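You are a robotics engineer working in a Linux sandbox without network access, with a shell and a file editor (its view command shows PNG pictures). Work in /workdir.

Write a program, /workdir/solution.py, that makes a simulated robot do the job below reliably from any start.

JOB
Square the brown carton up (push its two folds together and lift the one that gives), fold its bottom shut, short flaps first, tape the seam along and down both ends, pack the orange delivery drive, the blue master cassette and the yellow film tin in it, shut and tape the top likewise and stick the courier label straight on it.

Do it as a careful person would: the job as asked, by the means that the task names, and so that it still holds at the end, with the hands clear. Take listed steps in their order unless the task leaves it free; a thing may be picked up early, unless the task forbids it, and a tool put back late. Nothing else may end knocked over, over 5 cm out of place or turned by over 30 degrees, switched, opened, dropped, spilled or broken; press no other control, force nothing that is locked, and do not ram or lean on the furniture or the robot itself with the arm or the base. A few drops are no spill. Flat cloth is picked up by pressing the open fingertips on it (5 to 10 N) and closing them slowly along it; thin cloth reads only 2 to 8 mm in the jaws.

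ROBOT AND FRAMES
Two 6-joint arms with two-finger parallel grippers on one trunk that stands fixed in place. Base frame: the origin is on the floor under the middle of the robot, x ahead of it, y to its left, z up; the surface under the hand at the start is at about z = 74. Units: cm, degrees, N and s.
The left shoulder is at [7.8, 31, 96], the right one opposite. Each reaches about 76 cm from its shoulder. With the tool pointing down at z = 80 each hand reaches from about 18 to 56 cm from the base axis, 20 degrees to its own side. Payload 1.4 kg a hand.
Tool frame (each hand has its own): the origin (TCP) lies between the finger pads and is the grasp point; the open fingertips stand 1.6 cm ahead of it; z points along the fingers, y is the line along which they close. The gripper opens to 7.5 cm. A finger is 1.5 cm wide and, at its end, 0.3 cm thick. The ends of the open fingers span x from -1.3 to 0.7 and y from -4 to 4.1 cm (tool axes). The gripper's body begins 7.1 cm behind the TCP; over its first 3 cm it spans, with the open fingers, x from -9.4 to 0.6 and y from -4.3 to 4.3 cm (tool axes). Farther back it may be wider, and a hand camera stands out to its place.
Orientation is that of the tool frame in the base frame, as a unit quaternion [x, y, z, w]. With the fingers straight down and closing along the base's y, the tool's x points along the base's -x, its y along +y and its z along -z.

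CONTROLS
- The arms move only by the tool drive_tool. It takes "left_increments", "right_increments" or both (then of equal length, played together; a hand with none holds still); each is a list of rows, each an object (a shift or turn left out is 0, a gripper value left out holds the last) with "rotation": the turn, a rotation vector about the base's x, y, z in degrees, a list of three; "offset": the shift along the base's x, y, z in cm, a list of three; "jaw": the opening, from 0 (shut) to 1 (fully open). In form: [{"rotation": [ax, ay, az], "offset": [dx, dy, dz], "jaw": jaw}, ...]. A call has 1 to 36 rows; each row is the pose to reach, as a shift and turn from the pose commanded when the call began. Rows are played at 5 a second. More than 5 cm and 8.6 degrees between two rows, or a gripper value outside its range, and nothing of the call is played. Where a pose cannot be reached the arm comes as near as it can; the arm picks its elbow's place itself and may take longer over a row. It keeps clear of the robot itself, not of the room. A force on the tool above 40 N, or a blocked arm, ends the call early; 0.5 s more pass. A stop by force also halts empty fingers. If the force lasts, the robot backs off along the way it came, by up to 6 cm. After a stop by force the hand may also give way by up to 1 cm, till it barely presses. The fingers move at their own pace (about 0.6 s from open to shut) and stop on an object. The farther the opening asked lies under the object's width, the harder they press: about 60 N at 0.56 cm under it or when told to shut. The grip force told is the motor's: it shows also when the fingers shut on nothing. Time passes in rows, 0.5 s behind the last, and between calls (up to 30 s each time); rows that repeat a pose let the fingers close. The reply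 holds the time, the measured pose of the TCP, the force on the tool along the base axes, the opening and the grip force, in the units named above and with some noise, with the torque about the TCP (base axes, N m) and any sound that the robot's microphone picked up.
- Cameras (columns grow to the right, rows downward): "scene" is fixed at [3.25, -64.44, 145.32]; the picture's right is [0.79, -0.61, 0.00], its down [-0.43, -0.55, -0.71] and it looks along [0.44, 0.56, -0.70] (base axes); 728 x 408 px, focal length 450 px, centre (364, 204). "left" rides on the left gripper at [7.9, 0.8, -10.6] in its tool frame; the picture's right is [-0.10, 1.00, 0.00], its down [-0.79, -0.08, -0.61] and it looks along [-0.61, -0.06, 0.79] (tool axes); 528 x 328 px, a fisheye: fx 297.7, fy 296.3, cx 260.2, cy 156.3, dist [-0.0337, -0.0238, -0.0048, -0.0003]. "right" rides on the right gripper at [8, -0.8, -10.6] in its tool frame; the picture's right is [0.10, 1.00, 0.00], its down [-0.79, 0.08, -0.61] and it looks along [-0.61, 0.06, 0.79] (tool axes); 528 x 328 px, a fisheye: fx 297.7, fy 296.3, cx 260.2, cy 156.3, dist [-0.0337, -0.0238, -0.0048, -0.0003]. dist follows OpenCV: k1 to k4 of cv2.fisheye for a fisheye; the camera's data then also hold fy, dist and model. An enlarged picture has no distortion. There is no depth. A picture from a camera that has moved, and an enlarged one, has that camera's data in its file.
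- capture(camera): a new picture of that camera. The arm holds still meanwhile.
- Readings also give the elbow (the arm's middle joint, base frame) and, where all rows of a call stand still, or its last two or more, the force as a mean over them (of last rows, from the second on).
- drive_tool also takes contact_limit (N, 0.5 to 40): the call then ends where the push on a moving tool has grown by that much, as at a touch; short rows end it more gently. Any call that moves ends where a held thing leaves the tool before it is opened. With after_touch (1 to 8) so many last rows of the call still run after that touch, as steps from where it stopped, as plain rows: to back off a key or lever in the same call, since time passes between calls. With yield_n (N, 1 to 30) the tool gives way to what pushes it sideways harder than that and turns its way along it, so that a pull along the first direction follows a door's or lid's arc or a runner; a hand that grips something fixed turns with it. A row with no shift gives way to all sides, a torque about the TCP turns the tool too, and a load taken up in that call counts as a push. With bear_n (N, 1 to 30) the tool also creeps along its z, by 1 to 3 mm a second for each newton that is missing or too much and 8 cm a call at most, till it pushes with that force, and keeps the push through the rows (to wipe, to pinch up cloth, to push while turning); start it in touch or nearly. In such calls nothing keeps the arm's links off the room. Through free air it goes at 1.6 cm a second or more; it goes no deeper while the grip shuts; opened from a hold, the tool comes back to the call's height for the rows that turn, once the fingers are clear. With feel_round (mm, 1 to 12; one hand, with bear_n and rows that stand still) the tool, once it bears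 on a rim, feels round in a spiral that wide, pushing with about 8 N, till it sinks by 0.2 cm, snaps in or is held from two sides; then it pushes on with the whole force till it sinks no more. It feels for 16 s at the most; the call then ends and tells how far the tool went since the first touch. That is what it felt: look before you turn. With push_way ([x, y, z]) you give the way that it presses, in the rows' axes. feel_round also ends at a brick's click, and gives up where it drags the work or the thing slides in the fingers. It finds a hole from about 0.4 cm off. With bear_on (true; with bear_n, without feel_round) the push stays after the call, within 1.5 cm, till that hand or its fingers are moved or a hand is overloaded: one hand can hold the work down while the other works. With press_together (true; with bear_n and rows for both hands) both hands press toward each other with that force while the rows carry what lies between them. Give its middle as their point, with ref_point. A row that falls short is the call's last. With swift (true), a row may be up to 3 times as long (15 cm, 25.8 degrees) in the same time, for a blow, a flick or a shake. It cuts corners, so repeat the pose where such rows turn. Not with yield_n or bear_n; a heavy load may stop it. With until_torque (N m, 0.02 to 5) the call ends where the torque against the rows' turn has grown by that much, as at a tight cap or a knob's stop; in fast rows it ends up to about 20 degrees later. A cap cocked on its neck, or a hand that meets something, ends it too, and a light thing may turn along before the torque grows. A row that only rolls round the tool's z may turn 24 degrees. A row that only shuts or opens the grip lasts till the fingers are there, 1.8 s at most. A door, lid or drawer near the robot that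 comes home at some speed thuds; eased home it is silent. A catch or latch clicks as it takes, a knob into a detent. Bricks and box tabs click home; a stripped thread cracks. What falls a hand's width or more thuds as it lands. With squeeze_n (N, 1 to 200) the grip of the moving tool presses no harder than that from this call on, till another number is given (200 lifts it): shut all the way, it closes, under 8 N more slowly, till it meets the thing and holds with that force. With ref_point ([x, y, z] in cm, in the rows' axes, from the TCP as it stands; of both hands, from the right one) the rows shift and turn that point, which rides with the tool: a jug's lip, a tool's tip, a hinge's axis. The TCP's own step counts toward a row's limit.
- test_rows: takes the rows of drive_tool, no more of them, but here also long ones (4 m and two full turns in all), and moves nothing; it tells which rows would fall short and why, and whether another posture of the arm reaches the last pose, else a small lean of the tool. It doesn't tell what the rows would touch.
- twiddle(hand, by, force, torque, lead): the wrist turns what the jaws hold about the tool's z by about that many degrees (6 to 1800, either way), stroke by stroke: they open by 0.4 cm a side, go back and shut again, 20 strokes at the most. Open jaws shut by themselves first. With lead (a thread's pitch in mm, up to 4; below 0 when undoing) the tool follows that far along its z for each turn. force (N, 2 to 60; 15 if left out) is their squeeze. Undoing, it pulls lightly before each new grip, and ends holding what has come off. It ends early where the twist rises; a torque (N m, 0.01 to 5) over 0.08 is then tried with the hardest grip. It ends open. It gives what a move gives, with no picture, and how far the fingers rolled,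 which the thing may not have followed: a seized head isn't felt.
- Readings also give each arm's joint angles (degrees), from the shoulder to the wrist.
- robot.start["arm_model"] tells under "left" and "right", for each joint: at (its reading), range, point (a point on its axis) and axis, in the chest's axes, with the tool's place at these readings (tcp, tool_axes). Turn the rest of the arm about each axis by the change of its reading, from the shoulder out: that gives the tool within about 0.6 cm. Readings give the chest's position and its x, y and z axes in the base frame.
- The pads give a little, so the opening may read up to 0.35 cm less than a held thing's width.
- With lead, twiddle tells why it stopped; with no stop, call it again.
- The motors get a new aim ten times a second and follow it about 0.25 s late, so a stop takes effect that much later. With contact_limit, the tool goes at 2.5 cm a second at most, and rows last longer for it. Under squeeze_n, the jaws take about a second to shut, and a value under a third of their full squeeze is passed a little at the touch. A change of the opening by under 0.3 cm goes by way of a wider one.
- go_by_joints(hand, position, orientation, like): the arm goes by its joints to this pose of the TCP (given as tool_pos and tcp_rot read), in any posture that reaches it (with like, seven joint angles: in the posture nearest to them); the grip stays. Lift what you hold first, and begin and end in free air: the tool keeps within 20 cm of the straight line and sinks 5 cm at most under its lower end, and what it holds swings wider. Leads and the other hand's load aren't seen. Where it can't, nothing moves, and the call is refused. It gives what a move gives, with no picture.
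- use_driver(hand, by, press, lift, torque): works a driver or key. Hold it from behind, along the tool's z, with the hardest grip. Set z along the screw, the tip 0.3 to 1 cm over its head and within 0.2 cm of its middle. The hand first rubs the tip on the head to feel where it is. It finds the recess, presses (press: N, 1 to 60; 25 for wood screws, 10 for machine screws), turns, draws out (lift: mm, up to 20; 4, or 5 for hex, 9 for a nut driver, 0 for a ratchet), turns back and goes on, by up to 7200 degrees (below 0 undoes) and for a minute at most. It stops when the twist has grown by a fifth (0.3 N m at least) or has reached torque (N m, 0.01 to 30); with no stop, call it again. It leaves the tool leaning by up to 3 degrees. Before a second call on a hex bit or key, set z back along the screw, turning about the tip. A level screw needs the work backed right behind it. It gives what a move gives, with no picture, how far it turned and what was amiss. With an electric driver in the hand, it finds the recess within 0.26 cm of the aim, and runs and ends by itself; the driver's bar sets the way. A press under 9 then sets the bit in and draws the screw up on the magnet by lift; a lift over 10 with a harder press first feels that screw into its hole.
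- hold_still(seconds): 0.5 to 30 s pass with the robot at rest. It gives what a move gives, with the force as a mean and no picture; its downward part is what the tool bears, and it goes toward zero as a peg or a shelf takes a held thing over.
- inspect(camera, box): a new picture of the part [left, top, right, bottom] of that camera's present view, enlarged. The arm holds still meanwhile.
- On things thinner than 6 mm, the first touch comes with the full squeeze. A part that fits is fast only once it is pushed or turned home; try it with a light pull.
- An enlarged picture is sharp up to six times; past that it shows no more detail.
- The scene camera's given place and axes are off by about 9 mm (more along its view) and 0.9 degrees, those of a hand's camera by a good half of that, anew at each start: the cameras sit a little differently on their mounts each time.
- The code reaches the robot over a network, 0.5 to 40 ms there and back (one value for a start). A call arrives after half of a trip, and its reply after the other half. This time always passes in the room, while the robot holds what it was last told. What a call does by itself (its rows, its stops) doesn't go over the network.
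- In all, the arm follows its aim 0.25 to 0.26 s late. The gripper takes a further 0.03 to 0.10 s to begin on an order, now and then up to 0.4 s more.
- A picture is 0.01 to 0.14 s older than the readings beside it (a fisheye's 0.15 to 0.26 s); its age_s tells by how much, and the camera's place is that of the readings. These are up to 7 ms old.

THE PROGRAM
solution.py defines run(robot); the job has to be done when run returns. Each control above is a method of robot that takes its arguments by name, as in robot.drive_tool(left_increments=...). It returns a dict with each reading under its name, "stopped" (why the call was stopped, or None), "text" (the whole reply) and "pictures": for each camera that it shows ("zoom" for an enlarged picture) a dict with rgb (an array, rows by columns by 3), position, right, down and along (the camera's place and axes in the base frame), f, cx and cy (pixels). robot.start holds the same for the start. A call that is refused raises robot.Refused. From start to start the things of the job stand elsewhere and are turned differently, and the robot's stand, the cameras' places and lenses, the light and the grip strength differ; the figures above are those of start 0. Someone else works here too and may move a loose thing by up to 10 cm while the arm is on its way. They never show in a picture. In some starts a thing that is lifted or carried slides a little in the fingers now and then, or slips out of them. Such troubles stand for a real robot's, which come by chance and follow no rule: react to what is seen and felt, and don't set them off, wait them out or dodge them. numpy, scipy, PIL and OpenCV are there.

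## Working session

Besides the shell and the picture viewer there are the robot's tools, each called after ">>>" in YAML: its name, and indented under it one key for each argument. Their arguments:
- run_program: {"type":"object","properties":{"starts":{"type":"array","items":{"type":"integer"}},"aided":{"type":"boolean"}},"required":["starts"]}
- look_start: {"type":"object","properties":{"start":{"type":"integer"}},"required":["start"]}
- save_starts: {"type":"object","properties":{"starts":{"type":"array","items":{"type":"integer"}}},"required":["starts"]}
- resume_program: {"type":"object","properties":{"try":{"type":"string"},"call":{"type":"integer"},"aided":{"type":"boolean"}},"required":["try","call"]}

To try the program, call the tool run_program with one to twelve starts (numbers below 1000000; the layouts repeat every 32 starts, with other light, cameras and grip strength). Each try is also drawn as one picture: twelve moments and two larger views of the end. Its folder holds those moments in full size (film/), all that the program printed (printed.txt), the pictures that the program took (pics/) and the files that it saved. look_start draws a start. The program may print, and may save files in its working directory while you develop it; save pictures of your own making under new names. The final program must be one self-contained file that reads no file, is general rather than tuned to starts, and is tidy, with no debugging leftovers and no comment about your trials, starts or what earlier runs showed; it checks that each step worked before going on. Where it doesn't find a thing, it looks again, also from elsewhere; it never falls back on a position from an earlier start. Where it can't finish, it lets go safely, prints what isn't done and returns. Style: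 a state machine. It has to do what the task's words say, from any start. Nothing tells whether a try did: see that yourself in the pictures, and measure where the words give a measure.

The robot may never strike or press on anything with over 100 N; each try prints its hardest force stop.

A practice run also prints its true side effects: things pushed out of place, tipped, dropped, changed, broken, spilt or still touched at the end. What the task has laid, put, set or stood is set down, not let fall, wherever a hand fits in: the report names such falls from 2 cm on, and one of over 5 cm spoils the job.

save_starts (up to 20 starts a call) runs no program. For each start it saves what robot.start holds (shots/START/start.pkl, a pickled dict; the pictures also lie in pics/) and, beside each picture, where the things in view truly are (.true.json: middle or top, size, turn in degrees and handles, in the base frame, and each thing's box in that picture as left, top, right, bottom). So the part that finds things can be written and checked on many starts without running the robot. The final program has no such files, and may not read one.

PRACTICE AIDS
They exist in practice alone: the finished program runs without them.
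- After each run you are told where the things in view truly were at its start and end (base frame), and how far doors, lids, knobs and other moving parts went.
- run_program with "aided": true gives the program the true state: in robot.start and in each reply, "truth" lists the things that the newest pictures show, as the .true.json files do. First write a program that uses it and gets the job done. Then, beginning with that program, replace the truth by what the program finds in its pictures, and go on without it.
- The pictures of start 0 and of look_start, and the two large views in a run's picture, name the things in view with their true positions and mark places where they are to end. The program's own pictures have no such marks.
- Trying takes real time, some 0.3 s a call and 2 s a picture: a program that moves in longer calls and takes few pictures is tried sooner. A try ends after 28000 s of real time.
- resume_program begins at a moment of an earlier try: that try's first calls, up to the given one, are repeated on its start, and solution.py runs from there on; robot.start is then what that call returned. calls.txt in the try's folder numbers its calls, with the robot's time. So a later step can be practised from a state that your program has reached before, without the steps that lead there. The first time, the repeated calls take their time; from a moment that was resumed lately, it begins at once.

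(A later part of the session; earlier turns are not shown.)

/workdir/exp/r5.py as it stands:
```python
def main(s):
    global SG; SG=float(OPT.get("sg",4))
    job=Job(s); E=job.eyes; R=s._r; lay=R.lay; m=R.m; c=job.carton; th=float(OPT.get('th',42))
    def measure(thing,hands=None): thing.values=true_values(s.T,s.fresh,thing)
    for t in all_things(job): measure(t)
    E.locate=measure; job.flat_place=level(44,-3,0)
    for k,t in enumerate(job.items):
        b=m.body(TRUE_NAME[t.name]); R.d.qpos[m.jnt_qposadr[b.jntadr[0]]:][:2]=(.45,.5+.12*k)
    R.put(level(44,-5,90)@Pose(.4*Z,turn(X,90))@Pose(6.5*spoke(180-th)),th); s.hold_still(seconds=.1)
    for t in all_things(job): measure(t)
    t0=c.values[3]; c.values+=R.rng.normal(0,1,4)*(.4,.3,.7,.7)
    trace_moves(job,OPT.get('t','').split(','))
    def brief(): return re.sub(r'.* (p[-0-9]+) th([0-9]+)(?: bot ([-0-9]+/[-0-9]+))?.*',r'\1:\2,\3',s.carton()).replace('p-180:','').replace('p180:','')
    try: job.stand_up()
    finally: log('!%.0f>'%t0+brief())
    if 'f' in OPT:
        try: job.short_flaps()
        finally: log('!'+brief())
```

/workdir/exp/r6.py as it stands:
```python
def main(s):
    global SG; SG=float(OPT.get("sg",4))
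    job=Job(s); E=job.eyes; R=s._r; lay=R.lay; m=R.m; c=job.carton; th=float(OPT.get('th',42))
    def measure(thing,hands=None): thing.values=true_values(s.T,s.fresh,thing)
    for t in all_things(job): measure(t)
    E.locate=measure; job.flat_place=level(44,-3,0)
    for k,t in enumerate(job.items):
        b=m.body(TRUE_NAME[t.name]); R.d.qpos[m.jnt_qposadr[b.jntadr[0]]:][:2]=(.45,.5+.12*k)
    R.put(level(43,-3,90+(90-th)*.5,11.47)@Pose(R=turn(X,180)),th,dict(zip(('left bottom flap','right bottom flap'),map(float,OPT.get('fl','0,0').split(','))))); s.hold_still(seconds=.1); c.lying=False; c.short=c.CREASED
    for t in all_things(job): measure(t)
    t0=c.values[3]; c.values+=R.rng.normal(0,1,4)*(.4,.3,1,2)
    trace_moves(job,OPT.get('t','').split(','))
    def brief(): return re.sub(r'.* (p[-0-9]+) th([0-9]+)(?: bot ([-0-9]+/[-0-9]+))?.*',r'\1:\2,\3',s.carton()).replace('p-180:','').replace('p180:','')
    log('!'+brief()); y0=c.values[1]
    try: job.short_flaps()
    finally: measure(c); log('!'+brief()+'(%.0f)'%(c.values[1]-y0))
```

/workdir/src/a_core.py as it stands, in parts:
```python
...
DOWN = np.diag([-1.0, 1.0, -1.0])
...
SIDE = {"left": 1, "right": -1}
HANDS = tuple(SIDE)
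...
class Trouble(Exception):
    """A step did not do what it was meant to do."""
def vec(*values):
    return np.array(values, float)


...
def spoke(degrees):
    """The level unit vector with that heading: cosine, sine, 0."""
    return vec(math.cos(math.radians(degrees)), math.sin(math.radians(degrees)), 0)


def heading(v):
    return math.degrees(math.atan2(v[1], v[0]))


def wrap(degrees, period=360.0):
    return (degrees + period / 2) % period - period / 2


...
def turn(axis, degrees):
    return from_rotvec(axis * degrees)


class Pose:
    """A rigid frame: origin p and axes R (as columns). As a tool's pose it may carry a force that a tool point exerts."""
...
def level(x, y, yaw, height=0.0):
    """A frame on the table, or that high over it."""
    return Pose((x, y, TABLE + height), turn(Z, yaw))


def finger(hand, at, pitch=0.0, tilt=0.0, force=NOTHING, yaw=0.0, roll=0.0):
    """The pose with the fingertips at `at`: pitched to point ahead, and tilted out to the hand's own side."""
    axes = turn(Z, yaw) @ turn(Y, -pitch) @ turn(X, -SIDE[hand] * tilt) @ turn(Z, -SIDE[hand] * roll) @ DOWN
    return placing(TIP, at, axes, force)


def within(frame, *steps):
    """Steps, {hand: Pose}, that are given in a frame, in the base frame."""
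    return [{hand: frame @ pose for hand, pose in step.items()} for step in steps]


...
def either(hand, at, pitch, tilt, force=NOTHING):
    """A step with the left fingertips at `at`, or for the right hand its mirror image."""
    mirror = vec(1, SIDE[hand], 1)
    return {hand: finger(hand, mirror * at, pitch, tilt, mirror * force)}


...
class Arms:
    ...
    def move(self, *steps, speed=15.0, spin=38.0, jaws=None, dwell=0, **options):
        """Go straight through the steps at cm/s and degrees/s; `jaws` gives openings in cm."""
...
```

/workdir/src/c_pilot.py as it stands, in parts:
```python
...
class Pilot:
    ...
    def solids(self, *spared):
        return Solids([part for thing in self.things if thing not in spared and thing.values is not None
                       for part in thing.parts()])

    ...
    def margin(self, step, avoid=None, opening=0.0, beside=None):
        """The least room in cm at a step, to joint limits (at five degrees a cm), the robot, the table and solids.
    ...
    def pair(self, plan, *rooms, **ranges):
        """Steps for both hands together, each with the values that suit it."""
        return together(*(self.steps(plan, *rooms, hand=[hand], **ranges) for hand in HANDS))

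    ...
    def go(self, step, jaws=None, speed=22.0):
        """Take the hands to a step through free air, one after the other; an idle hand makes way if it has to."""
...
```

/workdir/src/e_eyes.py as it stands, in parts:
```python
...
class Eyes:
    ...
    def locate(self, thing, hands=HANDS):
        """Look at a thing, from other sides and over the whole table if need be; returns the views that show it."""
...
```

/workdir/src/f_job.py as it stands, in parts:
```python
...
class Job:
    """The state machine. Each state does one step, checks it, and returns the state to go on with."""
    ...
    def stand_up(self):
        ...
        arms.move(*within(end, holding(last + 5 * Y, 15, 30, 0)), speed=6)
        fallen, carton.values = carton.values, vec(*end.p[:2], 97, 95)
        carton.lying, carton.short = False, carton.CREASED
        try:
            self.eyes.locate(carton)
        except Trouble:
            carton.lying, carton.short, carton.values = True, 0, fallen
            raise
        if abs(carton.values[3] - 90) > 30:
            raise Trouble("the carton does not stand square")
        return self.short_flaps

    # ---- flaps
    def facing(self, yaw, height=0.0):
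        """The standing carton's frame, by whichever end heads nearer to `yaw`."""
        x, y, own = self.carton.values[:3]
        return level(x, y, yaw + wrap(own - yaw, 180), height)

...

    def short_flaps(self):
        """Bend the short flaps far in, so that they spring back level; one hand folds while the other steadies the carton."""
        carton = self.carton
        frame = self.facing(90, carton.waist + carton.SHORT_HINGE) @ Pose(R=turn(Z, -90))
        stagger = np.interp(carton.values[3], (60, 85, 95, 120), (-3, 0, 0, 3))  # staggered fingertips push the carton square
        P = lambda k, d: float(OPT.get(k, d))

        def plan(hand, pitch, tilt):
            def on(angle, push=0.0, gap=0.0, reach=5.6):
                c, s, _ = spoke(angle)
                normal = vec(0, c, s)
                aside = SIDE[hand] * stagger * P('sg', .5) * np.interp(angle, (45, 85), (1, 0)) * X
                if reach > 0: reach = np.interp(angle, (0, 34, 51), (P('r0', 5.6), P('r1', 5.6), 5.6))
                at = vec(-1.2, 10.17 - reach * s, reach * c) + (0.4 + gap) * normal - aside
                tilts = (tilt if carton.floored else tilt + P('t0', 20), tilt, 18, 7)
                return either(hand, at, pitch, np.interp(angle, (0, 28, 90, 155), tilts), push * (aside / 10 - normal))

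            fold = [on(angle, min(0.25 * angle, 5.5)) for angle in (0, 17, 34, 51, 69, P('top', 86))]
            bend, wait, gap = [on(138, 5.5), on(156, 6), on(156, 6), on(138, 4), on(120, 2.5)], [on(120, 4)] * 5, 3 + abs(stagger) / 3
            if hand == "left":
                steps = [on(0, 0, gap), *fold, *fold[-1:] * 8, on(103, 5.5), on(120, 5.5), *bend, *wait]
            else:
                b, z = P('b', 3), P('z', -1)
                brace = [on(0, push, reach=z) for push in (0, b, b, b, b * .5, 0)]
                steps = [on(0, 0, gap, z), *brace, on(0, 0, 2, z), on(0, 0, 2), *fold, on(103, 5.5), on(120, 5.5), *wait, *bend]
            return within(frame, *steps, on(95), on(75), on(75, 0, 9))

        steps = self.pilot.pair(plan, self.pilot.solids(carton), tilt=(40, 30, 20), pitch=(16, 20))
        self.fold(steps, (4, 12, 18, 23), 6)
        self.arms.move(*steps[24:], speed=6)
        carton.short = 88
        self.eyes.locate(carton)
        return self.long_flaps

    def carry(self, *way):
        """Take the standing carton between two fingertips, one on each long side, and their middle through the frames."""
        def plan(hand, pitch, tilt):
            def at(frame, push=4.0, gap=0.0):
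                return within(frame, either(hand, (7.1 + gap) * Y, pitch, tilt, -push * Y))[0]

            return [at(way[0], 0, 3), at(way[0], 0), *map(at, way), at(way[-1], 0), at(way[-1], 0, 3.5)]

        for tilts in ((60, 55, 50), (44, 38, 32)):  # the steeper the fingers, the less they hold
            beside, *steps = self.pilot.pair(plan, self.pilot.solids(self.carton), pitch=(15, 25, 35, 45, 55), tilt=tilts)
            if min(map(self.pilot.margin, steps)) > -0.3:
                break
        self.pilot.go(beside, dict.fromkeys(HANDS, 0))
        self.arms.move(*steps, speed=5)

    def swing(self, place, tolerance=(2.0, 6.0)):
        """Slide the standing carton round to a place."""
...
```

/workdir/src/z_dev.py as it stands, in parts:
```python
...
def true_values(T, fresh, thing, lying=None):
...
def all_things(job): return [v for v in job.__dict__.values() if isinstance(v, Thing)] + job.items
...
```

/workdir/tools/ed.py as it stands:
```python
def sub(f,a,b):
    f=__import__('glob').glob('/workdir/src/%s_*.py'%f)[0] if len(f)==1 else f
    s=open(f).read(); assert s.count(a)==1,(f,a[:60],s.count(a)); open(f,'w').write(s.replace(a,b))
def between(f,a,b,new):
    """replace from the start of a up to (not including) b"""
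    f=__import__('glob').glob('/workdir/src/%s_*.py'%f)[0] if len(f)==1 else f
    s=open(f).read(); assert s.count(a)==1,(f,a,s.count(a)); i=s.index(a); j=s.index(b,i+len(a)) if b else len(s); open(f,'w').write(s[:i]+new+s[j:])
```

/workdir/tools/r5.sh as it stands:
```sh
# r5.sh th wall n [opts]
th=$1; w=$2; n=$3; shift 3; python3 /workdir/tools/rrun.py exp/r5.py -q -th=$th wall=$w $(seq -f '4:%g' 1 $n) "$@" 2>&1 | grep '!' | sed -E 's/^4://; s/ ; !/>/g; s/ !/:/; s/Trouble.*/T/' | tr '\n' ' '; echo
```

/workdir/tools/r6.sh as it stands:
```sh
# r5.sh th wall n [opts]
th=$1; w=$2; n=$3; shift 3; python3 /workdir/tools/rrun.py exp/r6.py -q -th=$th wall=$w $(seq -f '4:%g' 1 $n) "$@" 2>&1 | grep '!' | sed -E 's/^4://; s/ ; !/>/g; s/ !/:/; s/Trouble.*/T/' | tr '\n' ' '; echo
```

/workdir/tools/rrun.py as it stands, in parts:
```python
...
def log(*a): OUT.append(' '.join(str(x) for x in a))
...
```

```bash
cd /workdir && for s in 7 15; do for th in 44 56; do python3 tools/rrun.py exp/r5.py -th=$th wall=.33 4:$s -f=1 -t=short_flaps,fold,stand_up -sg=.8 -r0=4.4 -r1=4.7 2>&1 | cut -c1-200 | tail -14; done; done
```

```text
== 4:7 mu 1.09 tor 0.00137 fr 1.32 crease 1.14 mass 0.07 wall 0.33 mut 0.415
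#4 t11 stand L[10.6,-1.1,-7.4] F-5,-1,0 w-0.1| R[-9.4,3.2,-7.7] F1,0,-1 w-0.1|  box 44.0,-5.3,80.9 y-4 r-0 p90 th96 bot 4/4/0/0
#5 t15 stand L[10.2,2.1,2.2] F-3,-0,1 w-0.1| R[-9.9,-2.4,2.8] F5,1,-0 w-0.1|  box 40.3,-3.3,89.3 y-0 r3 p173 th92 bot 5/8/0/0
#6 t19 stand L[9.8,1.2,1.9] F-10,-3,-15 w-0.1| R[-8.7,-4.8,-1.4] F7,3,-4 w-0.1|  box 43.6,-4.1,85.4 y-4 r-0 p-180 th115 bot 17/6/0/-5 top 0/0/0/1
#7 t21 stand L[15.1,0.5,4.4] F1,0,2 w-0.1| R[-14.6,-3.5,4.4] F-1,0,2 w-0.1|  box 42.4,-3.3,85.4 y1 r-0 p180 th71 bot 0/6/0/0
!41>71,0/6
#10 t26 fold L[9.0,1.9,3.4] F-7,-1,-7 w-0.1| R[-10.0,0.1,-1.6] F6,0,-1 w-0.1|  box 42.7,-4.7,85.4 y5 r-0 p180 th81 bot 32/6/-2/0 top 0/0/0/1
#11 t29 fold L[6.9,1.7,0.7] F-3,-1,-9 w-0.1| R[-6.4,0.4,2.1] F6,1,-4 w-0.1|  box 42.6,-4.6,85.6 y2 r-1 p-180 th88 bot 81/54/0/0 top 0/0/0/1
#12 t32 fold L[7.6,1.1,-4.6] F5,-0,-6 w-0.1| R[-5.8,0.3,-1.8] F1,-0,-8 w-0.1|  box 42.6,-3.5,85.4 y1 r-0 p180 th87 bot 153/109/0/0 top 0/0/1/0
#13 t33 fold L[5.1,1.2,-2.6] F2,-0,-4 w-0.1| R[-6.9,0.3,-3.9] F-4,-1,-8 w-0.1|  box 42.6,-3.5,85.4 y1 r0 p180 th87 bot 119/143/0/0 top 0/0/0/1
#14 t37 short L[7.1,1.7,9.7] F1,0,1 w-0.1| R[-6.8,0.9,9.7] F-1,0,1 w-0.1|  box 42.4,-3.4,85.4 y0 r0 p-180 th87 bot 88/80/0/0
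!87,88/80
== 4:7 mu 1.09 tor 0.00137 fr 1.32 crease 1.14 mass 0.07 wall 0.33 mut 0.415
#4 t11 stand L[10.7,0.5,-7.5] F-5,-1,0 w-0.1| R[-9.5,3.2,-7.8] F2,1,-1 w-0.1|  box 44.1,-5.1,80.9 y-3 r-0 p90 th92 bot 4/5/0/0
#5 t15 stand L[10.6,0.3,-7.1] F-3,1,-1 w-0.1| R[-9.8,3.0,-7.2] F5,-1,0 w-0.1|  box 42.9,-3.1,89.8 y2 r2 p148 th87 bot 5/6/0/0
#6 t18 stand L[8.5,0.3,-6.2] F-8,-4,11 w-0.1| R[-7.3,3.0,-5.6] F5,-4,11 w-0.1|  box 46.9,-3.2,86.5 y-0 r0 p162 th90 bot 58/65/0/0 top 0/0/11/0
#7 t20 stand L[16.0,9.6,4.4] F1,0,2 w-0.1| R[-13.9,6.4,4.4] F-1,0,2 w-0.1|  box 51.9,-4.1,85.4 y-1 r-0 p-180 th80 bot 26/31/-1/-2
!54>80,26/31
#10 t25 fold L[8.4,2.0,2.9] F-6,-1,-5 w-0.1| R[-9.9,0.9,-1.6] F4,0,-0 w-0.1|  box 52.2,-4.9,85.4 y0 r0 p180 th86 bot 41/30/0/0 top 0/0/0/1
#11 t29 fold L[7.0,1.9,1.0] F-3,-2,-9 w-0.1| R[-5.8,1.7,2.6] F4,-0,-4 w-0.1|  box 52.3,-5.0,85.4 y-0 r-0 p-180 th87 bot 79/53/0/0 top 0/0/0/2
#12 t31 fold L[7.8,1.2,-3.7] F5,-1,-7 w-0.1| R[-5.0,1.6,-2.0] F-0,-1,-7 w-0.1|  box 52.5,-5.0,85.4 y-0 r-0 p-180 th87 bot 152/108/0/0 top 0/0/-1/3
  #13 HIT front bottom flap|right_body 4.3
#13 t33 fold L[5.6,1.3,-2.1] F2,-0,-5 w-0.1| R[-6.1,1.1,-3.3] F-5,-2,-9 w-0.1|  box 52.3,-5.0,85.4 y-0 r0 p180 th87 bot 118/130/-2/0 top 0/0/0/1
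  #14 HIT front bottom flap|right_body 1.5
#14 t36 short L[7.4,1.6,10.2] F-0,0,-0 w-0.1| R[-6.4,1.3,10.2] F0,0,-0 w-0.1|  box 52.1,-4.6,85.4 y-1 r0 p-180 th87 bot 88/72/0/0
!87,88/72
== 4:15 mu 1.19 tor 0.001 fr 1.12 crease 1.17 mass 0.07 wall 0.33 mut 0.475
#4 t11 stand L[10.7,-0.9,-6.8] F-6,-2,0 w-0.1| R[-9.9,2.9,-7.3] F3,0,-0 w-0.1|  box 44.2,-5.5,80.9 y-3 r-0 p90 th92 bot 4/5/0/0
#5 t15 stand L[10.8,-1.1,-6.0] F-3,1,-1 w-0.1| R[-10.2,2.5,-6.6] F5,-1,0 w-0.1|  box 41.7,-3.0,90.5 y3 r3 p163 th87 bot 3/5/0/0
  #6 HIT left bottom flap|left_body 1.3
#6 t19 stand L[11.2,2.9,-2.9] F-7,1,-2 w-0.1| R[-10.4,0.3,-2.4] F7,0,-2 w-0.1|  box 45.6,-3.2,85.4 y7 r-0 p180 th83 top 0/0/2/0
#7 t21 stand L[14.9,-3.7,4.5] F1,0,1 w-0.1| R[-14.5,4.4,4.5] F-0,1,1 w-0.1|  box 44.3,-3.0,85.4 y24 r-0 p-180 th56
!41>56,
! Trouble('the carton does not stand square') []
== 4:15 mu 1.19 tor 0.001 fr 1.12 crease 1.17 mass 0.07 wall 0.33 mut 0.475
#4 t10 stand L[10.6,0.7,-6.9] F-6,-2,0 w-0.1| R[-10.1,2.9,-7.4] F4,1,-0 w-0.1|  box 44.2,-5.3,80.9 y-3 r-0 p90 th89 bot 4/6/0/0
#5 t14 stand L[10.5,1.0,-7.1] F-3,1,-1 w-0.1| R[-10.3,2.6,-6.7] F5,-1,0 w-0.1|  box 40.6,-3.4,89.7 y4 r-1 p164 th84 bot 5/4/0/0
#6 t18 stand L[8.6,-0.6,1.8] F-6,2,-10 w-0.1| R[-10.4,0.4,-2.1] F7,1,-3 w-0.1|  box 45.8,-3.2,85.4 y3 r-0 p179 th85 bot 47/0/-1/0 top 0/0/12/0
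#7 t20 stand L[15.9,1.1,4.5] F1,0,1 w-0.1| R[-14.6,3.3,4.4] F-1,0,1 w-0.1|  box 46.2,-3.3,85.4 y9 r0 p-180 th73 bot 20/0/-3/0
!54>73,20/0
#10 t25 fold L[7.9,2.4,3.3] F-6,-1,-6 w-0.1| R[-10.3,0.2,-1.6] F5,0,-0 w-0.1|  box 46.6,-4.0,85.4 y10 r0 p180 th84 bot 42/0/-2/0 top 0/0/1/1
#11 t28 fold L[6.2,2.2,0.6] F-2,-1,-8 w-0.1| R[-7.0,0.3,2.5] F7,0,-4 w-0.1|  box 46.8,-4.0,85.5 y9 r-1 p-180 th87 bot 82/48/0/0 top 0/0/0/1
#12 t31 fold L[7.8,1.9,-4.4] F5,-1,-6 w-0.1| R[-5.9,0.2,-1.2] F2,-1,-9 w-0.1|  box 46.9,-4.0,85.4 y9 r-0 p-180 th87 bot 154/105/0/0 top 0/0/0/2
#13 t32 fold L[5.4,1.9,-2.3] F2,-1,-5 w-0.1| R[-6.7,0.1,-3.5] F-4,-1,-8 w-0.1|  box 46.8,-4.0,85.4 y9 r0 p180 th87 bot 116/141/0/0 top 0/0/0/2
#14 t36 short L[7.5,1.8,9.8] F1,0,1 w-0.1| R[-6.4,0.9,10.2] F0,0,-0 w-0.1|  box 46.3,-3.8,85.4 y8 r0 p-180 th87 bot 89/78/0/0
!87,89/78
```

```bash
cd /workdir && python3 - <<'E'
import sys; sys.path.insert(0,'tools')
from ed import *
between('f','    def short_flaps(self):','    def carry(self','''    def short_flaps(self):
        """Bend the short flaps far in, so that they spring back level; one hand folds while the other steadies the carton."""
        carton = self.carton
        frame = self.facing(90, carton.waist + carton.SHORT_HINGE) @ Pose(R=turn(Z, -90))
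        stagger = np.interp(carton.values[3], (60, 85, 95, 120), (-2.4, 0, 0, 2.4))  # staggered fingertips push the carton square

        def plan(hand, pitch, tilt):
            def on(angle, push=0.0, gap=0.0, lower=0.0):
                c, s, _ = spoke(angle)
                normal = vec(0, c, s)
                aside = SIDE[hand] * stagger * np.interp(angle, (45, 85), (1, 0)) * X
                reach = np.interp(angle, (0, 34, 51), (4.4, 4.7, 5.6)) - lower
                at = vec(-1.2, 10.17 - reach * s, reach * c) + (0.4 + gap) * normal - aside
                tilts = (tilt if carton.floored else tilt + 20, tilt, 18, 7)
                return either(hand, at, pitch, np.interp(angle, (0, 28, 90, 155), tilts), push * (aside / 10 - normal))

            fold = [on(angle, min(0.25 * angle, 5.5)) for angle in np.linspace(0, 120, 8)]
            bend, wait, gap = [on(138, 5.5), on(156, 6), on(156, 6), on(138, 4), on(120, 2.5)], [on(120, 4)] * 5, 3 + abs(stagger) / 2
            if hand == "left":
                steps = [on(0, 0, gap), *fold[:6], *fold[5:6] * 8, *fold[6:], *bend, *wait]
            else:
                on_wall = [on(0, push, off, 5.4) for push, off in ((0, gap), (0, 0), (3, 0), (3, 0), (3, 0), (1.5, 0), (0, 0), (0, 2))]
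                steps = [*on_wall, on(0, 0, 2), *fold, *wait, *bend]
            return within(frame, *steps, on(95), on(75), on(75, 0, 9))

        steps = self.pilot.pair(plan, self.pilot.solids(carton), tilt=(40, 30, 20), pitch=(16, 20))
        self.fold(steps, (4, 12, 18, 23), 6)
        self.arms.move(*steps[24:], speed=6)
        carton.short = 88
        self.eyes.locate(carton)
        return self.long_flaps

''')
sub('f','''        if abs(carton.values[3] - 90) > 30:
            raise Trouble("the carton does not stand square")
        return self.short_flaps
''','''        return self.true_up

    def true_up(self):
        """Push a skewed carton's sharp corners together, each between open fingertips, so far that it springs back near square."""
        carton = self.carton
        x, y, yaw, corner = carton.values
        if abs(corner - 90) > 23:
            diagonal = turn(Z, yaw) @ (carton.LENGTH * X + math.copysign(carton.WIDTH, corner - 90) * spoke(180 - corner))
            frame, half = level(x, y, wrap(heading(diagonal) - 90, 180), carton.waist + 2), np.linalg.norm(diagonal) / 2

            def plan(hand, pitch, tilt, roll):
                least = 7.6 if corner < 90 else 10.5
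                return within(frame, *({hand: finger(hand, SIDE[hand] * out * Y, pitch, tilt, -SIDE[hand] * push * Y, roll=roll)}
                                       for out, push in ((half + 4, 0), (half, 0), (least, 4), (half - 2, 0), (half + 3, 0))))

            beside, *steps = self.pilot.pair(plan, self.pilot.solids(carton), 2.6, pitch=(15, 25, 35, 45), tilt=(55, 45, 35), roll=(90, -90))
            self.pilot.go(beside, dict.fromkeys(HANDS, 2.6))
            self.arms.move(*steps, speed=5)
            carton.values[3] = 75
            self.eyes.locate(carton)
        if abs(carton.values[3] - 90) > 28:
            raise Trouble("the carton does not stand square")
        self.swing(level(*self.flat_place.p[:2], 90), (6.0, 30.0))
        return self.short_flaps
''')
E
sed -e 's/try: job.short_flaps()/try: job.true_up(); log("!"+brief()); job.short_flaps()/' exp/r6.py > exp/r9.py; sed 's/r6.py/r9.py/' tools/r6.sh > tools/r9.sh; for th in 48 56 64 125; do bash tools/r9.sh $th .33 6; done
```

```text
1:48,>69,>87,82/89(-0) 2:48,>71,>54,(1)> T 3:48,>55,(1)> T 4:48, ; ROOM -0.7 true_up.plan {'hand': 'right', 'pitch': 45, 'tilt': 35, 'roll': -90}>65,>49,(0)> T 5:48,>52,(1)> T 6:48,>62,(1)> T 
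1:56,>68,>49,(2)> T 2:56,>67,>50,(1)> T 3:56,>65,>87,76/54(2)> T 4:56,>66,>50,(0)> T 5:56,>64,>49,(1) 6:56,>67,>49,(2)> T 
1:64,>76,>87,89/88(0) 2:64,>75,>87,89/89(1) 3:64,>73,>87,87/86(1) 4:64,>74,>87,90/86(0) 5:64,>61,(2)> T 6:64,>65,>59,(2)> T 
1:125,>112,>134,(0) 2:125,>113,>132,4/0(-0) 3:125,>116,>131,3/0(-0) 4:125,>115,>132,(-1) 5:124,>115,>132,(-0) 6:125,>112,>133,(0) 
```

```bash
cd /workdir && for s in 2 5; do python3 tools/rrun.py exp/r9.py -th=50 wall=.33 4:$s -t=true_up+ 2>&1 | cut -c1-200 | tail -14; done
```

```text
== 4:2 mu 1.17 tor 0.00131 fr 1.26 crease 0.929 mass 0.07 wall 0.33 mut 0.352
!50,
#5 t9 true_ L[14.7,4.5,-3.0] F-3,-2,-3 w2.6| R[-15.2,-4.3,-3.1] F1,-0,-0 w2.6|  box 42.7,-2.6,85.4 y20 r-0 p-180 th50
#6 t11 true_ L[8.5,6.0,-3.3] F-5,-4,-3 w2.6| R[-9.2,-5.7,-3.1] F3,2,-0 w2.6|  box 42.9,-2.3,85.9 y3 r-0 p177 th109
#7 t12 true_ L[11.8,5.7,-3.0] F2,2,2 w2.6| R[-12.2,-4.7,-2.7] F-0,1,-0 w2.6|  box 43.1,-2.6,85.4 y14 r0 p180 th81
#8 t13 true_ L[16.8,6.7,-2.9] F2,2,3 w2.6| R[-17.2,-5.6,-2.9] F-0,1,0 w2.6|  box 43.2,-2.6,85.4 y17 r-0 p-180 th69
!69,
  #13 HIT back bottom flap|left_body 0.8
  #14 HIT back bottom flap|left_body 18.4, front bottom flap|right_body 9.9
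  #15 HIT back bottom flap|left_body 13.3, front bottom flap|right_body 5.5
!55,(-0)
! Trouble('a flap did not fold') ['fold:574']
== 4:5 mu 0.906 tor 0.000524 fr 1.23 crease 1.1 mass 0.07 wall 0.33 mut 0.486
!50,
  #2 LACK 3 true_up left
#5 t9 true_ L[14.1,5.0,-3.0] F-3,-2,-3 w2.6| R[-15.0,-3.7,-3.1] F1,-0,-0 w2.6|  box 43.0,-2.8,85.4 y21 r0 p180 th50
#6 t11 true_ L[12.2,5.0,-3.1] F-13,-4,-7 w2.8| R[-12.1,-0.8,-3.2] F10,1,-2 w2.6|  box 45.9,-2.6,85.6 y20 r0 p179 th65 top 0/0/-1/0
#7 t12 true_ L[13.3,5.0,-3.0] F2,1,2 w2.6| R[-12.0,0.4,-2.9] F-0,1,0 w2.6|  box 45.3,-2.7,85.4 y27 r0 p180 th58
#8 t13 true_ L[18.0,6.3,-2.9] F3,1,2 w2.6| R[-16.8,-0.5,-2.9] F-0,1,0 w2.6|  box 45.4,-2.7,85.4 y27 r-0 p-180 th56
!56,(1)
! Trouble('the carton does not stand square') []
```

```bash
cd /workdir && python3 - <<'E'
import sys; sys.path.insert(0,'tools')
from ed import *
between('f','    def true_up(self):','    # ---- flaps','''    def true_up(self):
        """Shear a carton that stands askew by its long flaps, so far past square that it springs back nearly square."""
        carton, arms = self.carton, self.arms
        self.swing(level(*self.flat_place.p[:2], 90), (6.0, 35.0))
        frame, corner = self.facing(90, carton.lid + 4.4), carton.values[3]
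        if corner > 68:
            return self.short_flaps

        def plan(hand, back, lean):
            def at(angle, up=0.0):
                hold = SIDE[hand] * (8 * X - 6.67 * spoke(180 - angle)) + up * Z
                return {hand: frame @ Pose(hold, turn(Y, SIDE[hand] * lean) @ turn(Z, back) @ DOWN)}
            return [at(corner, 5), *map(at, (corner, 75, 95, 115, float(OPT.get('pk', 142)), 115, 95, 75)), at(75, 5)]

        over, down, *shear, up = self.pilot.pair(plan, self.pilot.solids(carton), back=(0, 180), lean=(35, 45, 28))
        self.pilot.go(over, dict.fromkeys(HANDS, 4.5))
        arms.move(down, speed=6)
        arms.move(jaws=dict.fromkeys(HANDS, 0))
        arms.move(*shear, speed=5)
        arms.move(jaws=dict.fromkeys(HANDS, 3.5))
        arms.move(up, speed=8)
        carton.values[3] = 72
        self.eyes.locate(carton)
        if carton.values[3] < 62:
            raise Trouble("the carton does not stand square")
        return self.short_flaps

''')
E
python3 tools/rrun.py exp/r9.py -th=50 wall=.33 4:2 -t=true_up+ 2>&1 | cut -c1-200 | tail -18; for th in 48 56 64; do bash tools/r9.sh $th .33 6; done
```

```text
== 4:2 mu 1.17 tor 0.00131 fr 1.26 crease 0.929 mass 0.07 wall 0.33 mut 0.352
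!50,
!50,
  #6 HIT back bottom flap|left_body 7.4, front bottom flap|right_body 4.5, left bottom flap|left_body 16.4
  #7 HIT left bottom flap|left_body 12.8, back bottom flap|left_body 3.8, front bottom flap|right_body 10.7
  #8 HIT left bottom flap|left_body 4.5, back bottom flap|left_body 4.0
!42,(-0)
1:48,>48,>40,(0) 2:48,>48,>40,(-0) 3:48,>48,>41,(-1) 4:48,>48,>41,(-0) 5:48,>48,>41,(-0) 6:48,>48,>39,(0) 
1:56,>56,>47,(0) 2:56,>56,>49,(-2)> T 3:56,>56,>49,(0) 4:56,>56,>50,(-0)> T 5:56,>56,>50,(1)> T 6:56,>56,>48,(-1) 
1:64,>64,>87,89/89(1) 2:64,>64,>87,79/89(-0) 3:64,>64,>87,86/86(1) 4:64,>64,>87,75/86(-0) 5:64,>64,>87,87/82(-0) 6:64,>64,>87,79/89(-1) 
```

```bash
cd /workdir && python3 - <<'E'
import sys; sys.path.insert(0,'tools')
from ed import *
sub('f',"self.facing(90, carton.lid + 4.4), carton.values[3]\n        if corner > 68","self.facing(90, carton.lid + 4.4), 180 - carton.values[3]\n        if corner > 68")
sub('f',"(8 * X - 6.67 * spoke(180 - angle))","(8 * X + 6.67 * spoke(angle))")
sub('f',"""        carton.values[3] = 72
        self.eyes.locate(carton)
        if carton.values[3] < 62:""","""        carton.values[3] = 108
        self.eyes.locate(carton)
        if carton.values[3] > 118:""")
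E
python3 tools/rrun.py exp/r9.py -th=50 wall=.33 4:2 -t=true_up+ 2>&1 | cut -c1-200 | tail -18; for th in 48 56 64; do bash tools/r9.sh $th .33 6; done
```

```text
== 4:2 mu 1.17 tor 0.00131 fr 1.26 crease 0.929 mass 0.07 wall 0.33 mut 0.352
!50,
  ROOM -8.2 true_up.plan {'hand': 'right', 'back': 180, 'lean': 35}
#4 t7 true_ L[-15.1,-2.8,3.5] F1,-0,-1 w4.5| R[10.0,-0.9,6.1] F-1,0,-6 w4.5|  box 46.1,-3.5,85.4 y39 r0 p-180 th45 bot 0/3/0/0 top 0/0/0/2
#5 t8 true_ L[-14.5,-2.2,3.4] F1,-0,-1 w-0.1| R[11.1,1.0,6.4] F-2,-2,-6 w-0.1|  box 45.1,-3.6,85.4 y38 r0 p180 th48 bot 0/1/0/0 top 0/0/4/0
#6 t9 true_ L[-12.7,-1.1,3.0] F1,-1,-1 w-0.1| R[10.7,1.4,6.3] F-3,1,-7 w-0.1|  box 43.9,-3.5,85.4 y50 r0 p-180 th45 bot 3/7/0/-3 top 0/0/0/1
#7 t10 true_ L[-9.8,1.6,2.9] F1,-1,-1 w-0.1| R[10.9,1.2,6.3] F-3,2,-7 w-0.1|  box 42.2,-3.7,85.4 y66 r0 p-180 th41 bot 3/6/0/-3 top 0/0/0/1
#8 t11 true_ L[-6.2,3.7,2.8] F1,-1,-1 w-0.1| R[11.1,0.9,6.3] F-3,1,-6 w-0.1|  box 40.7,-4.5,85.4 y83 r0 p-180 th32 bot 2/6/0/-4
#9 t13 true_ L[-5.1,3.2,2.8] F5,-3,-3 w-0.1| R[11.0,1.1,6.2] F-6,3,-7 w-0.1|  box 40.2,-4.9,85.4 y89 r0 p-180 th22 bot 3/10/-1/-9
#10 t14 true_ L[-5.0,3.7,3.0] F1,-0,0 w-0.1| R[11.2,0.6,6.2] F-3,-0,-5 w-0.1|  box 40.2,-4.7,85.5 y89 r-0 p-179 th24 bot 0/4/0/-3 top 0/0/0/1
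#11 t15 true_ L[-6.9,3.3,3.0] F0,0,1 w-0.1| R[11.5,-0.1,6.1] F-1,-1,-5 w-0.1|  box 40.4,-3.7,85.6 y80 r1 p179 th34 top 0/0/1/0
#12 t16 true_ L[-9.1,3.8,2.4] F-0,0,1 w-0.1| R[12.4,-0.9,5.1] F-1,-1,-5 w-0.1|  box 41.3,-3.6,86.2 y72 r5 p174 th42 bot 0/-1/0/0 top 0/0/2/0
#13 t17 true_ L[-9.0,2.1,2.8] F-0,0,1 w3.5| R[13.0,0.5,6.2] F-1,-2,-6 w3.5|  box 41.0,-2.8,85.8 y65 r1 p175 th44 top -1/0/4/0
#14 t18 true_ L[-9.0,0.3,8.0] F-1,0,1 w3.5| R[12.8,-2.2,7.9] F0,-1,0 w3.5|  box 41.6,-1.3,85.4 y63 r-0 p-180 th44
!44,(2)
! Trouble('the carton does not stand square') []
1:48, ; ROOM -9.5 true_up.plan {'hand': 'right', 'back': 180, 'lean': 35}>39,(-6)> T 2:48, ; ROOM -8.6 true_up.plan {'hand': 'right', 'back': 180, 'lean': 35}>75,20/21 ; ROOM -16.0 short_flaps.plan {'hand': 'right', 'tilt': 20, 'pitch': 20} ; #10 stopped: force stop right q[  9.  67.  24.  78.  47. -33.]>75,20/21(1)> T 3:48, ; ROOM -9.0 true_up.plan {'hand': 'right', 'back': 180, 'lean': 28}>72,>67,(-3) 4:48, ; ROOM -9.6 true_up.plan {'hand': 'right', 'back': 180, 'lean': 28}>74,>p174:66,(-9)> T 5:48, ; ROOM -7.9 true_up.plan {'hand': 'right', 'back': 180, 'lean': 35}>64, ; ROOM -3.2 short_flaps.plan {'hand': 'right', 'tilt': 20, 'pitch': 20}>61,(-7) 6:48, ; ROOM -8.9 true_up.plan {'hand': 'right', 'back': 180, 'lean': 35}>68,0/24>p175:75,0/29(-14)> T 
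1:56, ; ROOM -7.6 true_up.plan {'hand': 'right', 'back': 180, 'lean': 35}>78,>p106:63,7/0(-8)> T 2:56, ; ROOM -6.8 true_up.plan {'hand': 'right', 'back': 180, 'lean': 35}>51,(5)> T 3:56, ; ROOM -7.3 true_up.plan {'hand': 'right', 'back': 180, 'lean': 35}>70,0/23>p175:79,0/33(-14)> T 4:56, ; ROOM -8.0 true_up.plan {'hand': 'right', 'back': 180, 'lean': 35}>61,(-2)> T 5:56, ; ROOM -6.1 true_up.plan {'hand': 'right', 'back': 180, 'lean': 35}>73,>p168:65,(-9)> T 6:56, ; ROOM -7.0 true_up.plan {'hand': 'right', 'back': 180, 'lean': 35}>76,>p149:64,(-11)> T 
1:64, ; ROOM -5.7 true_up.plan {'hand': 'right', 'back': 180, 'lean': 35}>64, ; ROOM -6.3 short_flaps.plan {'hand': 'right', 'tilt': 20, 'pitch': 20}>p171:63,(-14)> T 2:64, ; ROOM -4.1 true_up.plan {'hand': 'right', 'back': 180, 'lean': 45}>81,>p127:70,-1/0(-11)> T 3:64, ; ROOM -5.4 true_up.plan {'hand': 'right', 'back': 180, 'lean': 35}>58,(3)> T 4:64, ; ROOM -6.1 true_up.plan {'hand': 'right', 'back': 180, 'lean': 35}>67,>p171:63,(-11)> T 5:64, ; ROOM -3.1 true_up.plan {'hand': 'right', 'back': 180, 'lean': 45}>76,>p170:67,(-8)> T 6:64, ; ROOM -4.8 true_up.plan {'hand': 'right', 'back': 180, 'lean': 45}>78,>p169:68,(-9)> T 
```

```bash
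cd /workdir && python3 - <<'E'
import sys; sys.path.insert(0,'tools')
from ed import *
between('f','    def true_up(self):','    # ---- flaps','''    def true_up(self):
        """Push a skewed carton's sharp corners together, each between open fingertips, so far that it springs back nearly square."""
        carton = self.carton
        self.swing(level(*self.flat_place.p[:2], 90), (6.0, 35.0))
        x, y, yaw, corner = carton.values
        if corner < 112:
            return self.short_flaps
        diagonal = turn(Z, yaw) @ (carton.LENGTH * X + carton.WIDTH * spoke(180 - corner))
        begin = level(x, y, wrap(heading(diagonal) - 90, 180), carton.waist + 2)
        end, half = level(*self.flat_place.p[:2], float(OPT.get('yw', 20)), carton.waist + 2), np.linalg.norm(diagonal) / 2
        op = float(OPT.get('op', 2.6))

        def plan(hand, pitch, tilt, roll):
            return [{hand: frame @ finger(hand, SIDE[hand] * out * Y, pitch, tilt, -SIDE[hand] * push * Y, roll=roll)} for frame, out, push in
                    ((begin, half + 4, 0), (begin, half - 0.5, 1), (end, float(OPT.get('le', 7.2)), 5), (end, 13, 0), (end, 17, 0))]

        beside, *steps = self.pilot.pair(plan, self.pilot.solids(carton), op, pitch=(15, 25, 35, 45), tilt=(55, 45, 35), roll=(90, -90))
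        self.pilot.go(beside, dict.fromkeys(HANDS, op))
        self.arms.move(*steps, speed=5)
        carton.values[:] = *end.p[:2], heading(end.R[:, 0]) + 63, 108
        self.eyes.locate(carton)
        if carton.values[3] > 118:
            raise Trouble("the carton does not stand square")
        return self.short_flaps

''')
E
python3 tools/rrun.py exp/r9.py -th=50 wall=.33 4:2 -t=true_up+ 2>&1 | cut -c1-200 | tail -18; for o in -op=2.6 -op=4.5; do for th in 48 62; do bash tools/r9.sh $th .33 8 $o; done; done
```

```text
== 4:2 mu 1.17 tor 0.00131 fr 1.26 crease 0.929 mass 0.07 wall 0.33 mut 0.352
!50,
#5 t9 true_ L[13.1,4.3,-2.7] F-3,-2,-3 w2.6| R[-15.1,-4.2,-3.1] F1,-0,-0 w2.6|  box 42.4,-2.0,85.4 y20 r0 p180 th52
  #6 HIT front bottom flap|right_cam 3.7
#6 t12 true_ L[5.8,3.8,-2.6] F-7,-3,-1 w2.6| R[-6.7,-3.9,-3.0] F7,1,-2 w2.6|  box 44.5,-1.7,85.7 y-25 r-0 p-176 th145 bot 0/0/2/0
  #7 HIT front bottom flap|right_cam 2.5
#7 t13 true_ L[11.1,3.5,-3.0] F2,2,2 w2.6| R[-12.2,-7.2,-2.8] F-1,1,0 w2.6|  box 42.2,-2.3,85.4 y-5 r0 p180 th99
#8 t15 true_ L[14.9,4.4,-3.0] F2,2,2 w2.6| R[-16.2,-8.1,-2.9] F-1,1,0 w2.6|  box 42.2,-2.3,85.4 y-2 r-0 p180 th90
!90,
!87,89/89(1)
1:48,>89, ; ROOM -8.3 short_flaps.plan {'hand': 'left', 'tilt': 20, 'pitch': 20}>87,89/89(-2) 2:48,>92, ; ROOM -9.8 short_flaps.plan {'hand': 'left', 'tilt': 20, 'pitch': 20}>87,89/89(-3) 3:48,>87,>87,86/85(-2) 4:48, ; ROOM -0.7 true_up.plan {'hand': 'right', 'pitch': 45, 'tilt': 35, 'roll': -90}>87, ; ROOM -13.8 short_flaps.plan {'hand': 'left', 'tilt': 20, 'pitch': 20}>73,(-13)> T 5:48, ; #5 stopped: force stop left q[ 30.   5. 141. -19.  76. -30.]>48,(-0)> T 6:48,>75, ; ROOM -5.4 short_flaps.plan {'hand': 'left', 'tilt': 20, 'pitch': 20}>58,(6)> T 7:48,>87, ; ROOM -5.2 short_flaps.plan {'hand': 'left',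 'tilt': 20, 'pitch': 20}>74,(-10)> T 8:48, ; ROOM -0.4 true_up.plan {'hand': 'right', 'pitch': 45, 'tilt': 35, 'roll': -90}>94, ; ROOM -3.1 short_flaps.plan {'hand': 'left', 'tilt': 20, 'pitch': 20}>87,88/87(1) 
1:62,>57,(6)> T 2:62,>88, ; ROOM -10.5 short_flaps.plan {'hand': 'left', 'tilt': 20, 'pitch': 20}>87,89/89(-3) 3:62,>87, ; ROOM -8.5 short_flaps.plan {'hand': 'left', 'tilt': 20, 'pitch': 20}>87,86/86(-2) 4:62,>88, ; ROOM -12.2 short_flaps.plan {'hand': 'left', 'tilt': 20, 'pitch': 20}>76,3/0(-14)> T 5:62,>64, ; ROOM -20.5 short_flaps.plan {'hand': 'right', 'tilt': 20, 'pitch': 20} ; #7 stopped: force stop right q[  2.  72.  19.  59.  45. -17.]>64,(-1)> T 6:62,>65, ; ROOM -18.8 short_flaps.plan {'hand': 'right', 'tilt': 20, 'pitch': 20} ; #7 stopped: force stop right q[  2.  72.  18.  61.  45. -17.]>65,(-1)> T 7:62,>87, ; ROOM -7.9 short_flaps.plan {'hand': 'left', 'tilt': 20, 'pitch': 20}>74,(-12) 8:62,>89, ; ROOM -6.5 short_flaps.plan {'hand': 'left', 'tilt': 20, 'pitch': 20}>87,88/87(-3) 
1:48,>87,>87,89/88(-1) 2:48,>87,>87,89/88(-0) 3:48,>54,(1)> T 4:48, ; ROOM -0.7 true_up.plan {'hand': 'right', 'pitch': 45, 'tilt': 35, 'roll': -90}>87,>87,89/88(-1) 5:48,>57,(2)> T 6:48,>92,>87,89/89(-0) 7:48,>53,(2)> T 8:48, ; ROOM -0.4 true_up.plan {'hand': 'right', 'pitch': 45, 'tilt': 35, 'roll': -90}>89, ; ROOM -2.9 short_flaps.plan {'hand': 'left', 'tilt': 20, 'pitch': 20}>87,88/87(-1) 
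1:62,>90, ; ROOM -5.3 short_flaps.plan {'hand': 'left', 'tilt': 20, 'pitch': 20}>87,88/88(-2) 2:62,>88, ; ROOM -7.4 short_flaps.plan {'hand': 'left', 'tilt': 20, 'pitch': 20}>87,89/89(-2) 3:62,>71,>87,88/86(1) 4:62,>86, ; ROOM -11.7 short_flaps.plan {'hand': 'left', 'tilt': 20, 'pitch': 20}>72,(-13)> T 5:62,>78,>87,88/83(-0) 6:62,>90, ; ROOM -0.5 short_flaps.plan {'hand': 'left', 'tilt': 20, 'pitch': 20}>87,89/89(-1) 7:62,>85, ; ROOM -6.1 short_flaps.plan {'hand': 'left', 'tilt': 20, 'pitch': 20}>72,(-11) 8:62,>88, ; ROOM -2.5 short_flaps.plan {'hand': 'left', 'tilt': 20, 'pitch': 20}>87,89/87(-2) 
```

```bash
cd /workdir && cat > exp/r10.py <<'E'
def main(s):
    job=Job(s); c=job.carton
    for t in all_things(job): t.values=true_values(s.T,s.fresh,t)
    job.pilot.things[:]=[c]; c.lying=False; OPT['room']=-99
    class Done(Exception): pass
    res=[]
    def fold(steps,*a):
        res.append([min(job.pilot.margin({h:st[h]}) for st in steps) for h in HANDS]+[min(job.pilot.margin(st) for st in steps)]); raise Done
    job.fold=fold
    for fl,y in ((0,-3),(1,6)):
      c.floored=bool(fl)
      for x in (38,41,44,47,50,53):
        row=''
        for yaw in (50,60,70,80,90,100,110,120):
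            c.values=vec(x,y,yaw,90)
            try: job.short_flaps()
            except Done: row+=' %d:%.0f/%.0f/%.0f'%(yaw,*res[-1])
        log(fl,x,row)
E
python3 tools/rrun.py exp/r10.py 4:1; sed -n 1,/def\ choose/p src/c_pilot.py
```

```text
== 4:1 mu 1.32 tor 0.00119 fr 0.894 crease 0.894 mass 0.07 wall 0.45 mut 0.406
0 38  50:-3/1/-3 60:2/1/1 70:2/2/2 80:3/2/2 90:3/3/2 100:2/3/2 110:2/2/2 120:2/1/1
0 41  50:-6/1/-6 60:0/2/0 70:3/2/2 80:3/3/2 90:3/3/2 100:3/3/3 110:2/3/2 120:2/-0/-0
0 44  50:-9/2/-9 60:-3/2/-3 70:2/2/2 80:2/3/2 90:3/3/3 100:3/2/2 110:2/2/2 120:2/-3/-3
0 47  50:-11/2/-11 60:-6/2/-6 70:-1/3/-1 80:3/3/3 90:3/3/3 100:3/2/2 110:3/1/1 120:2/-6/-6
0 50  50:-14/2/-14 60:-9/3/-9 70:-5/3/-5 80:-1/3/-1 90:3/2/2 100:3/1/1 110:3/-4/-4 120:3/-9/-9
0 53  50:-17/2/-17 60:-12/3/-12 70:-8/3/-8 80:-5/2/-5 90:-1/2/-1 100:3/-4/-4 110:3/-7/-7 120:3/-12/-12
1 38  50:2/2/2 60:2/2/2 70:3/2/2 80:3/3/3 90:3/3/2 100:2/3/2 110:2/3/2 120:2/3/2
1 41  50:2/2/2 60:2/2/2 70:3/3/3 80:3/3/3 90:3/3/3 100:3/3/3 110:2/3/2 120:2/3/2
1 44  50:1/2/1 60:2/3/2 70:2/3/2 80:3/3/3 90:3/3/3 100:3/3/3 110:3/3/3 120:2/2/2
1 47  50:-4/3/-4 60:2/3/2 70:2/3/2 80:3/3/3 90:3/3/3 100:3/4/3 110:3/3/3 120:2/-2/-2
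1 50  50:-7/3/-7 60:-1/3/-1 70:3/3/3 80:3/3/3 90:3/4/3 100:3/3/3 110:3/-1/-1 120:3/-6/-6
1 53  50:-10/3/-10 60:-6/3/-6 70:-1/3/-1 80:3/3/3 90:4/3/3 100:3/-1/-1 110:3/-6/-6 120:3/-8/-8
# ---------------------------------------------------------------- finding poses and ways that keep clear

class Pilot:
    """Rates poses by the room that they leave, picks among plans, and takes the hands through free air."""

    AMPLE = 1.5
    ELBOW = 38.0  # with the elbow bent less than this, the force reading is wild
    # Balls that fill a hand, in the tool frame: x, y, z, radius, and the share of the opening that adds to y.
    HAND = np.array([(x, side * y, z, radius, side * share)
                     for x, y, z, radius, share in ((-0.3, 0.1, 1.1, 0.6, 0.5), (-1.0, 0.2, -1.2, 1.2, 0.5),
                                                    (-2.0, 0.4, -4.2, 1.8, 0.5), (-4.6, 0.4, -3.2, 1.4, 0.5),
                                                    (-8.0, 0.5, -5.6, 1.6, 0.5), (-1.0, 2.8, -8.7, 1.8, 0),
                                                    (-7.8, 2.8, -8.7, 1.8, 0))
                     for side in (1, -1)]
                    + [(-4.4, 0, -12.5, 3.5, 0), (3.5, 0, -12.2, 1.2, 0), (8.7, 0, -11.6, 2.5, 0)])
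    FINGERS = 6  # so many of the balls are the fingers' ends

    def __init__(self, arms, things):
        self.arms, self.things = arms, things
        self.cargo = {hand: np.empty((0, 4)) for hand in HANDS}  # balls round what a hand carries

    def solids(self, *spared):
        return Solids([part for thing in self.things if thing not in spared and thing.values is not None
                       for part in thing.parts()])

    def balls(self, hand, joints, opening, laden=True):
        """Centres and radii of balls round a hand, its cargo, upper arm, wrist and forearm."""
        pose, points, axes = self.arms.model[hand].chain(joints)
        own = np.vstack([self.HAND[:, :4] + np.outer(self.HAND[:, 4], (0, opening, 0, 0))] + [self.cargo[hand]] * laden)
        elbow = points[2] + 6 * unit(np.cross(points[3] - points[2], axes[2]))
        wrist = points[4] + np.outer((-3.5, 2.0), SIDE[hand] * axes[4])
        centres = np.vstack([pose @ own[:, :3], np.linspace(points[1], points[2], 5)[2:], wrist, np.linspace(points[3], elbow, 4)])
        return centres, np.r_[own[:, 3], 4.5, 4.5, 6.0, 4.0, 4.5, 6.0, 4.0, 4.0, 5.0]

    def busy(self, hand):
        return self.arms.aim[hand].force.any() or len(self.cargo[hand]) > 0

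    def margin(self, step, avoid=None, opening=0.0, beside=None):
        """The least room in cm at a step, to joint limits (at five degrees a cm), the robot, the table and solids.

        `beside` holds the balls of hands that stay where they are.
        """
        rooms, shapes = [], dict(beside or {})
        for hand, pose in step.items():
            model = self.arms.model[hand]
            joints = model.posture(pose)
            centres, radii = self.balls(hand, joints, opening)
            short = np.linalg.norm(centres[:2].mean(0) - pose @ self.HAND[:2, :3].mean(0))
            rooms.append((centres[:, 2] - radii)[self.FINGERS:len(self.HAND)].min() - TABLE + 1.0)
            if avoid:
                rooms.append((avoid.distance(centres) - radii).min())
            ordered = self.arms.strained(hand, joints, pose)
            if pose.force.any():
                centres = self.balls(hand, ordered, opening)[0]
            shapes[hand] = (centres, radii)
            trunk = np.linalg.norm(np.maximum(centres[:, ::2] - (14.2, 84.5), 0), axis=1)
            shoulder = np.linalg.norm(np.maximum(centres - model.points[0], (-99, -99, 4)) - 4 * Z, axis=1) - 5
            pole = np.linalg.norm(centres[:, :2] - (-1.5, 0), axis=1) + 1.5
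            rooms += [(np.min([trunk, shoulder, pole], 0) - radii).min() - 1.5,
                      min(model.room(joints) - 3, model.room(ordered) - 3, min(joints[2], ordered[2]) - self.ELBOW) / 5 - short]
        if len(shapes) == 2:
            rooms.append(self.apart(*shapes.values()))
        return min(rooms)

    @staticmethod
    def apart(first, second):
        distances = np.linalg.norm(first[0][:, None] - second[0], axis=-1)
        return (distances - 1.2 * (first[1][:, None] + second[1])).min()

    def choose(self, plan, avoid=None, opening=0.0, **ranges):
```

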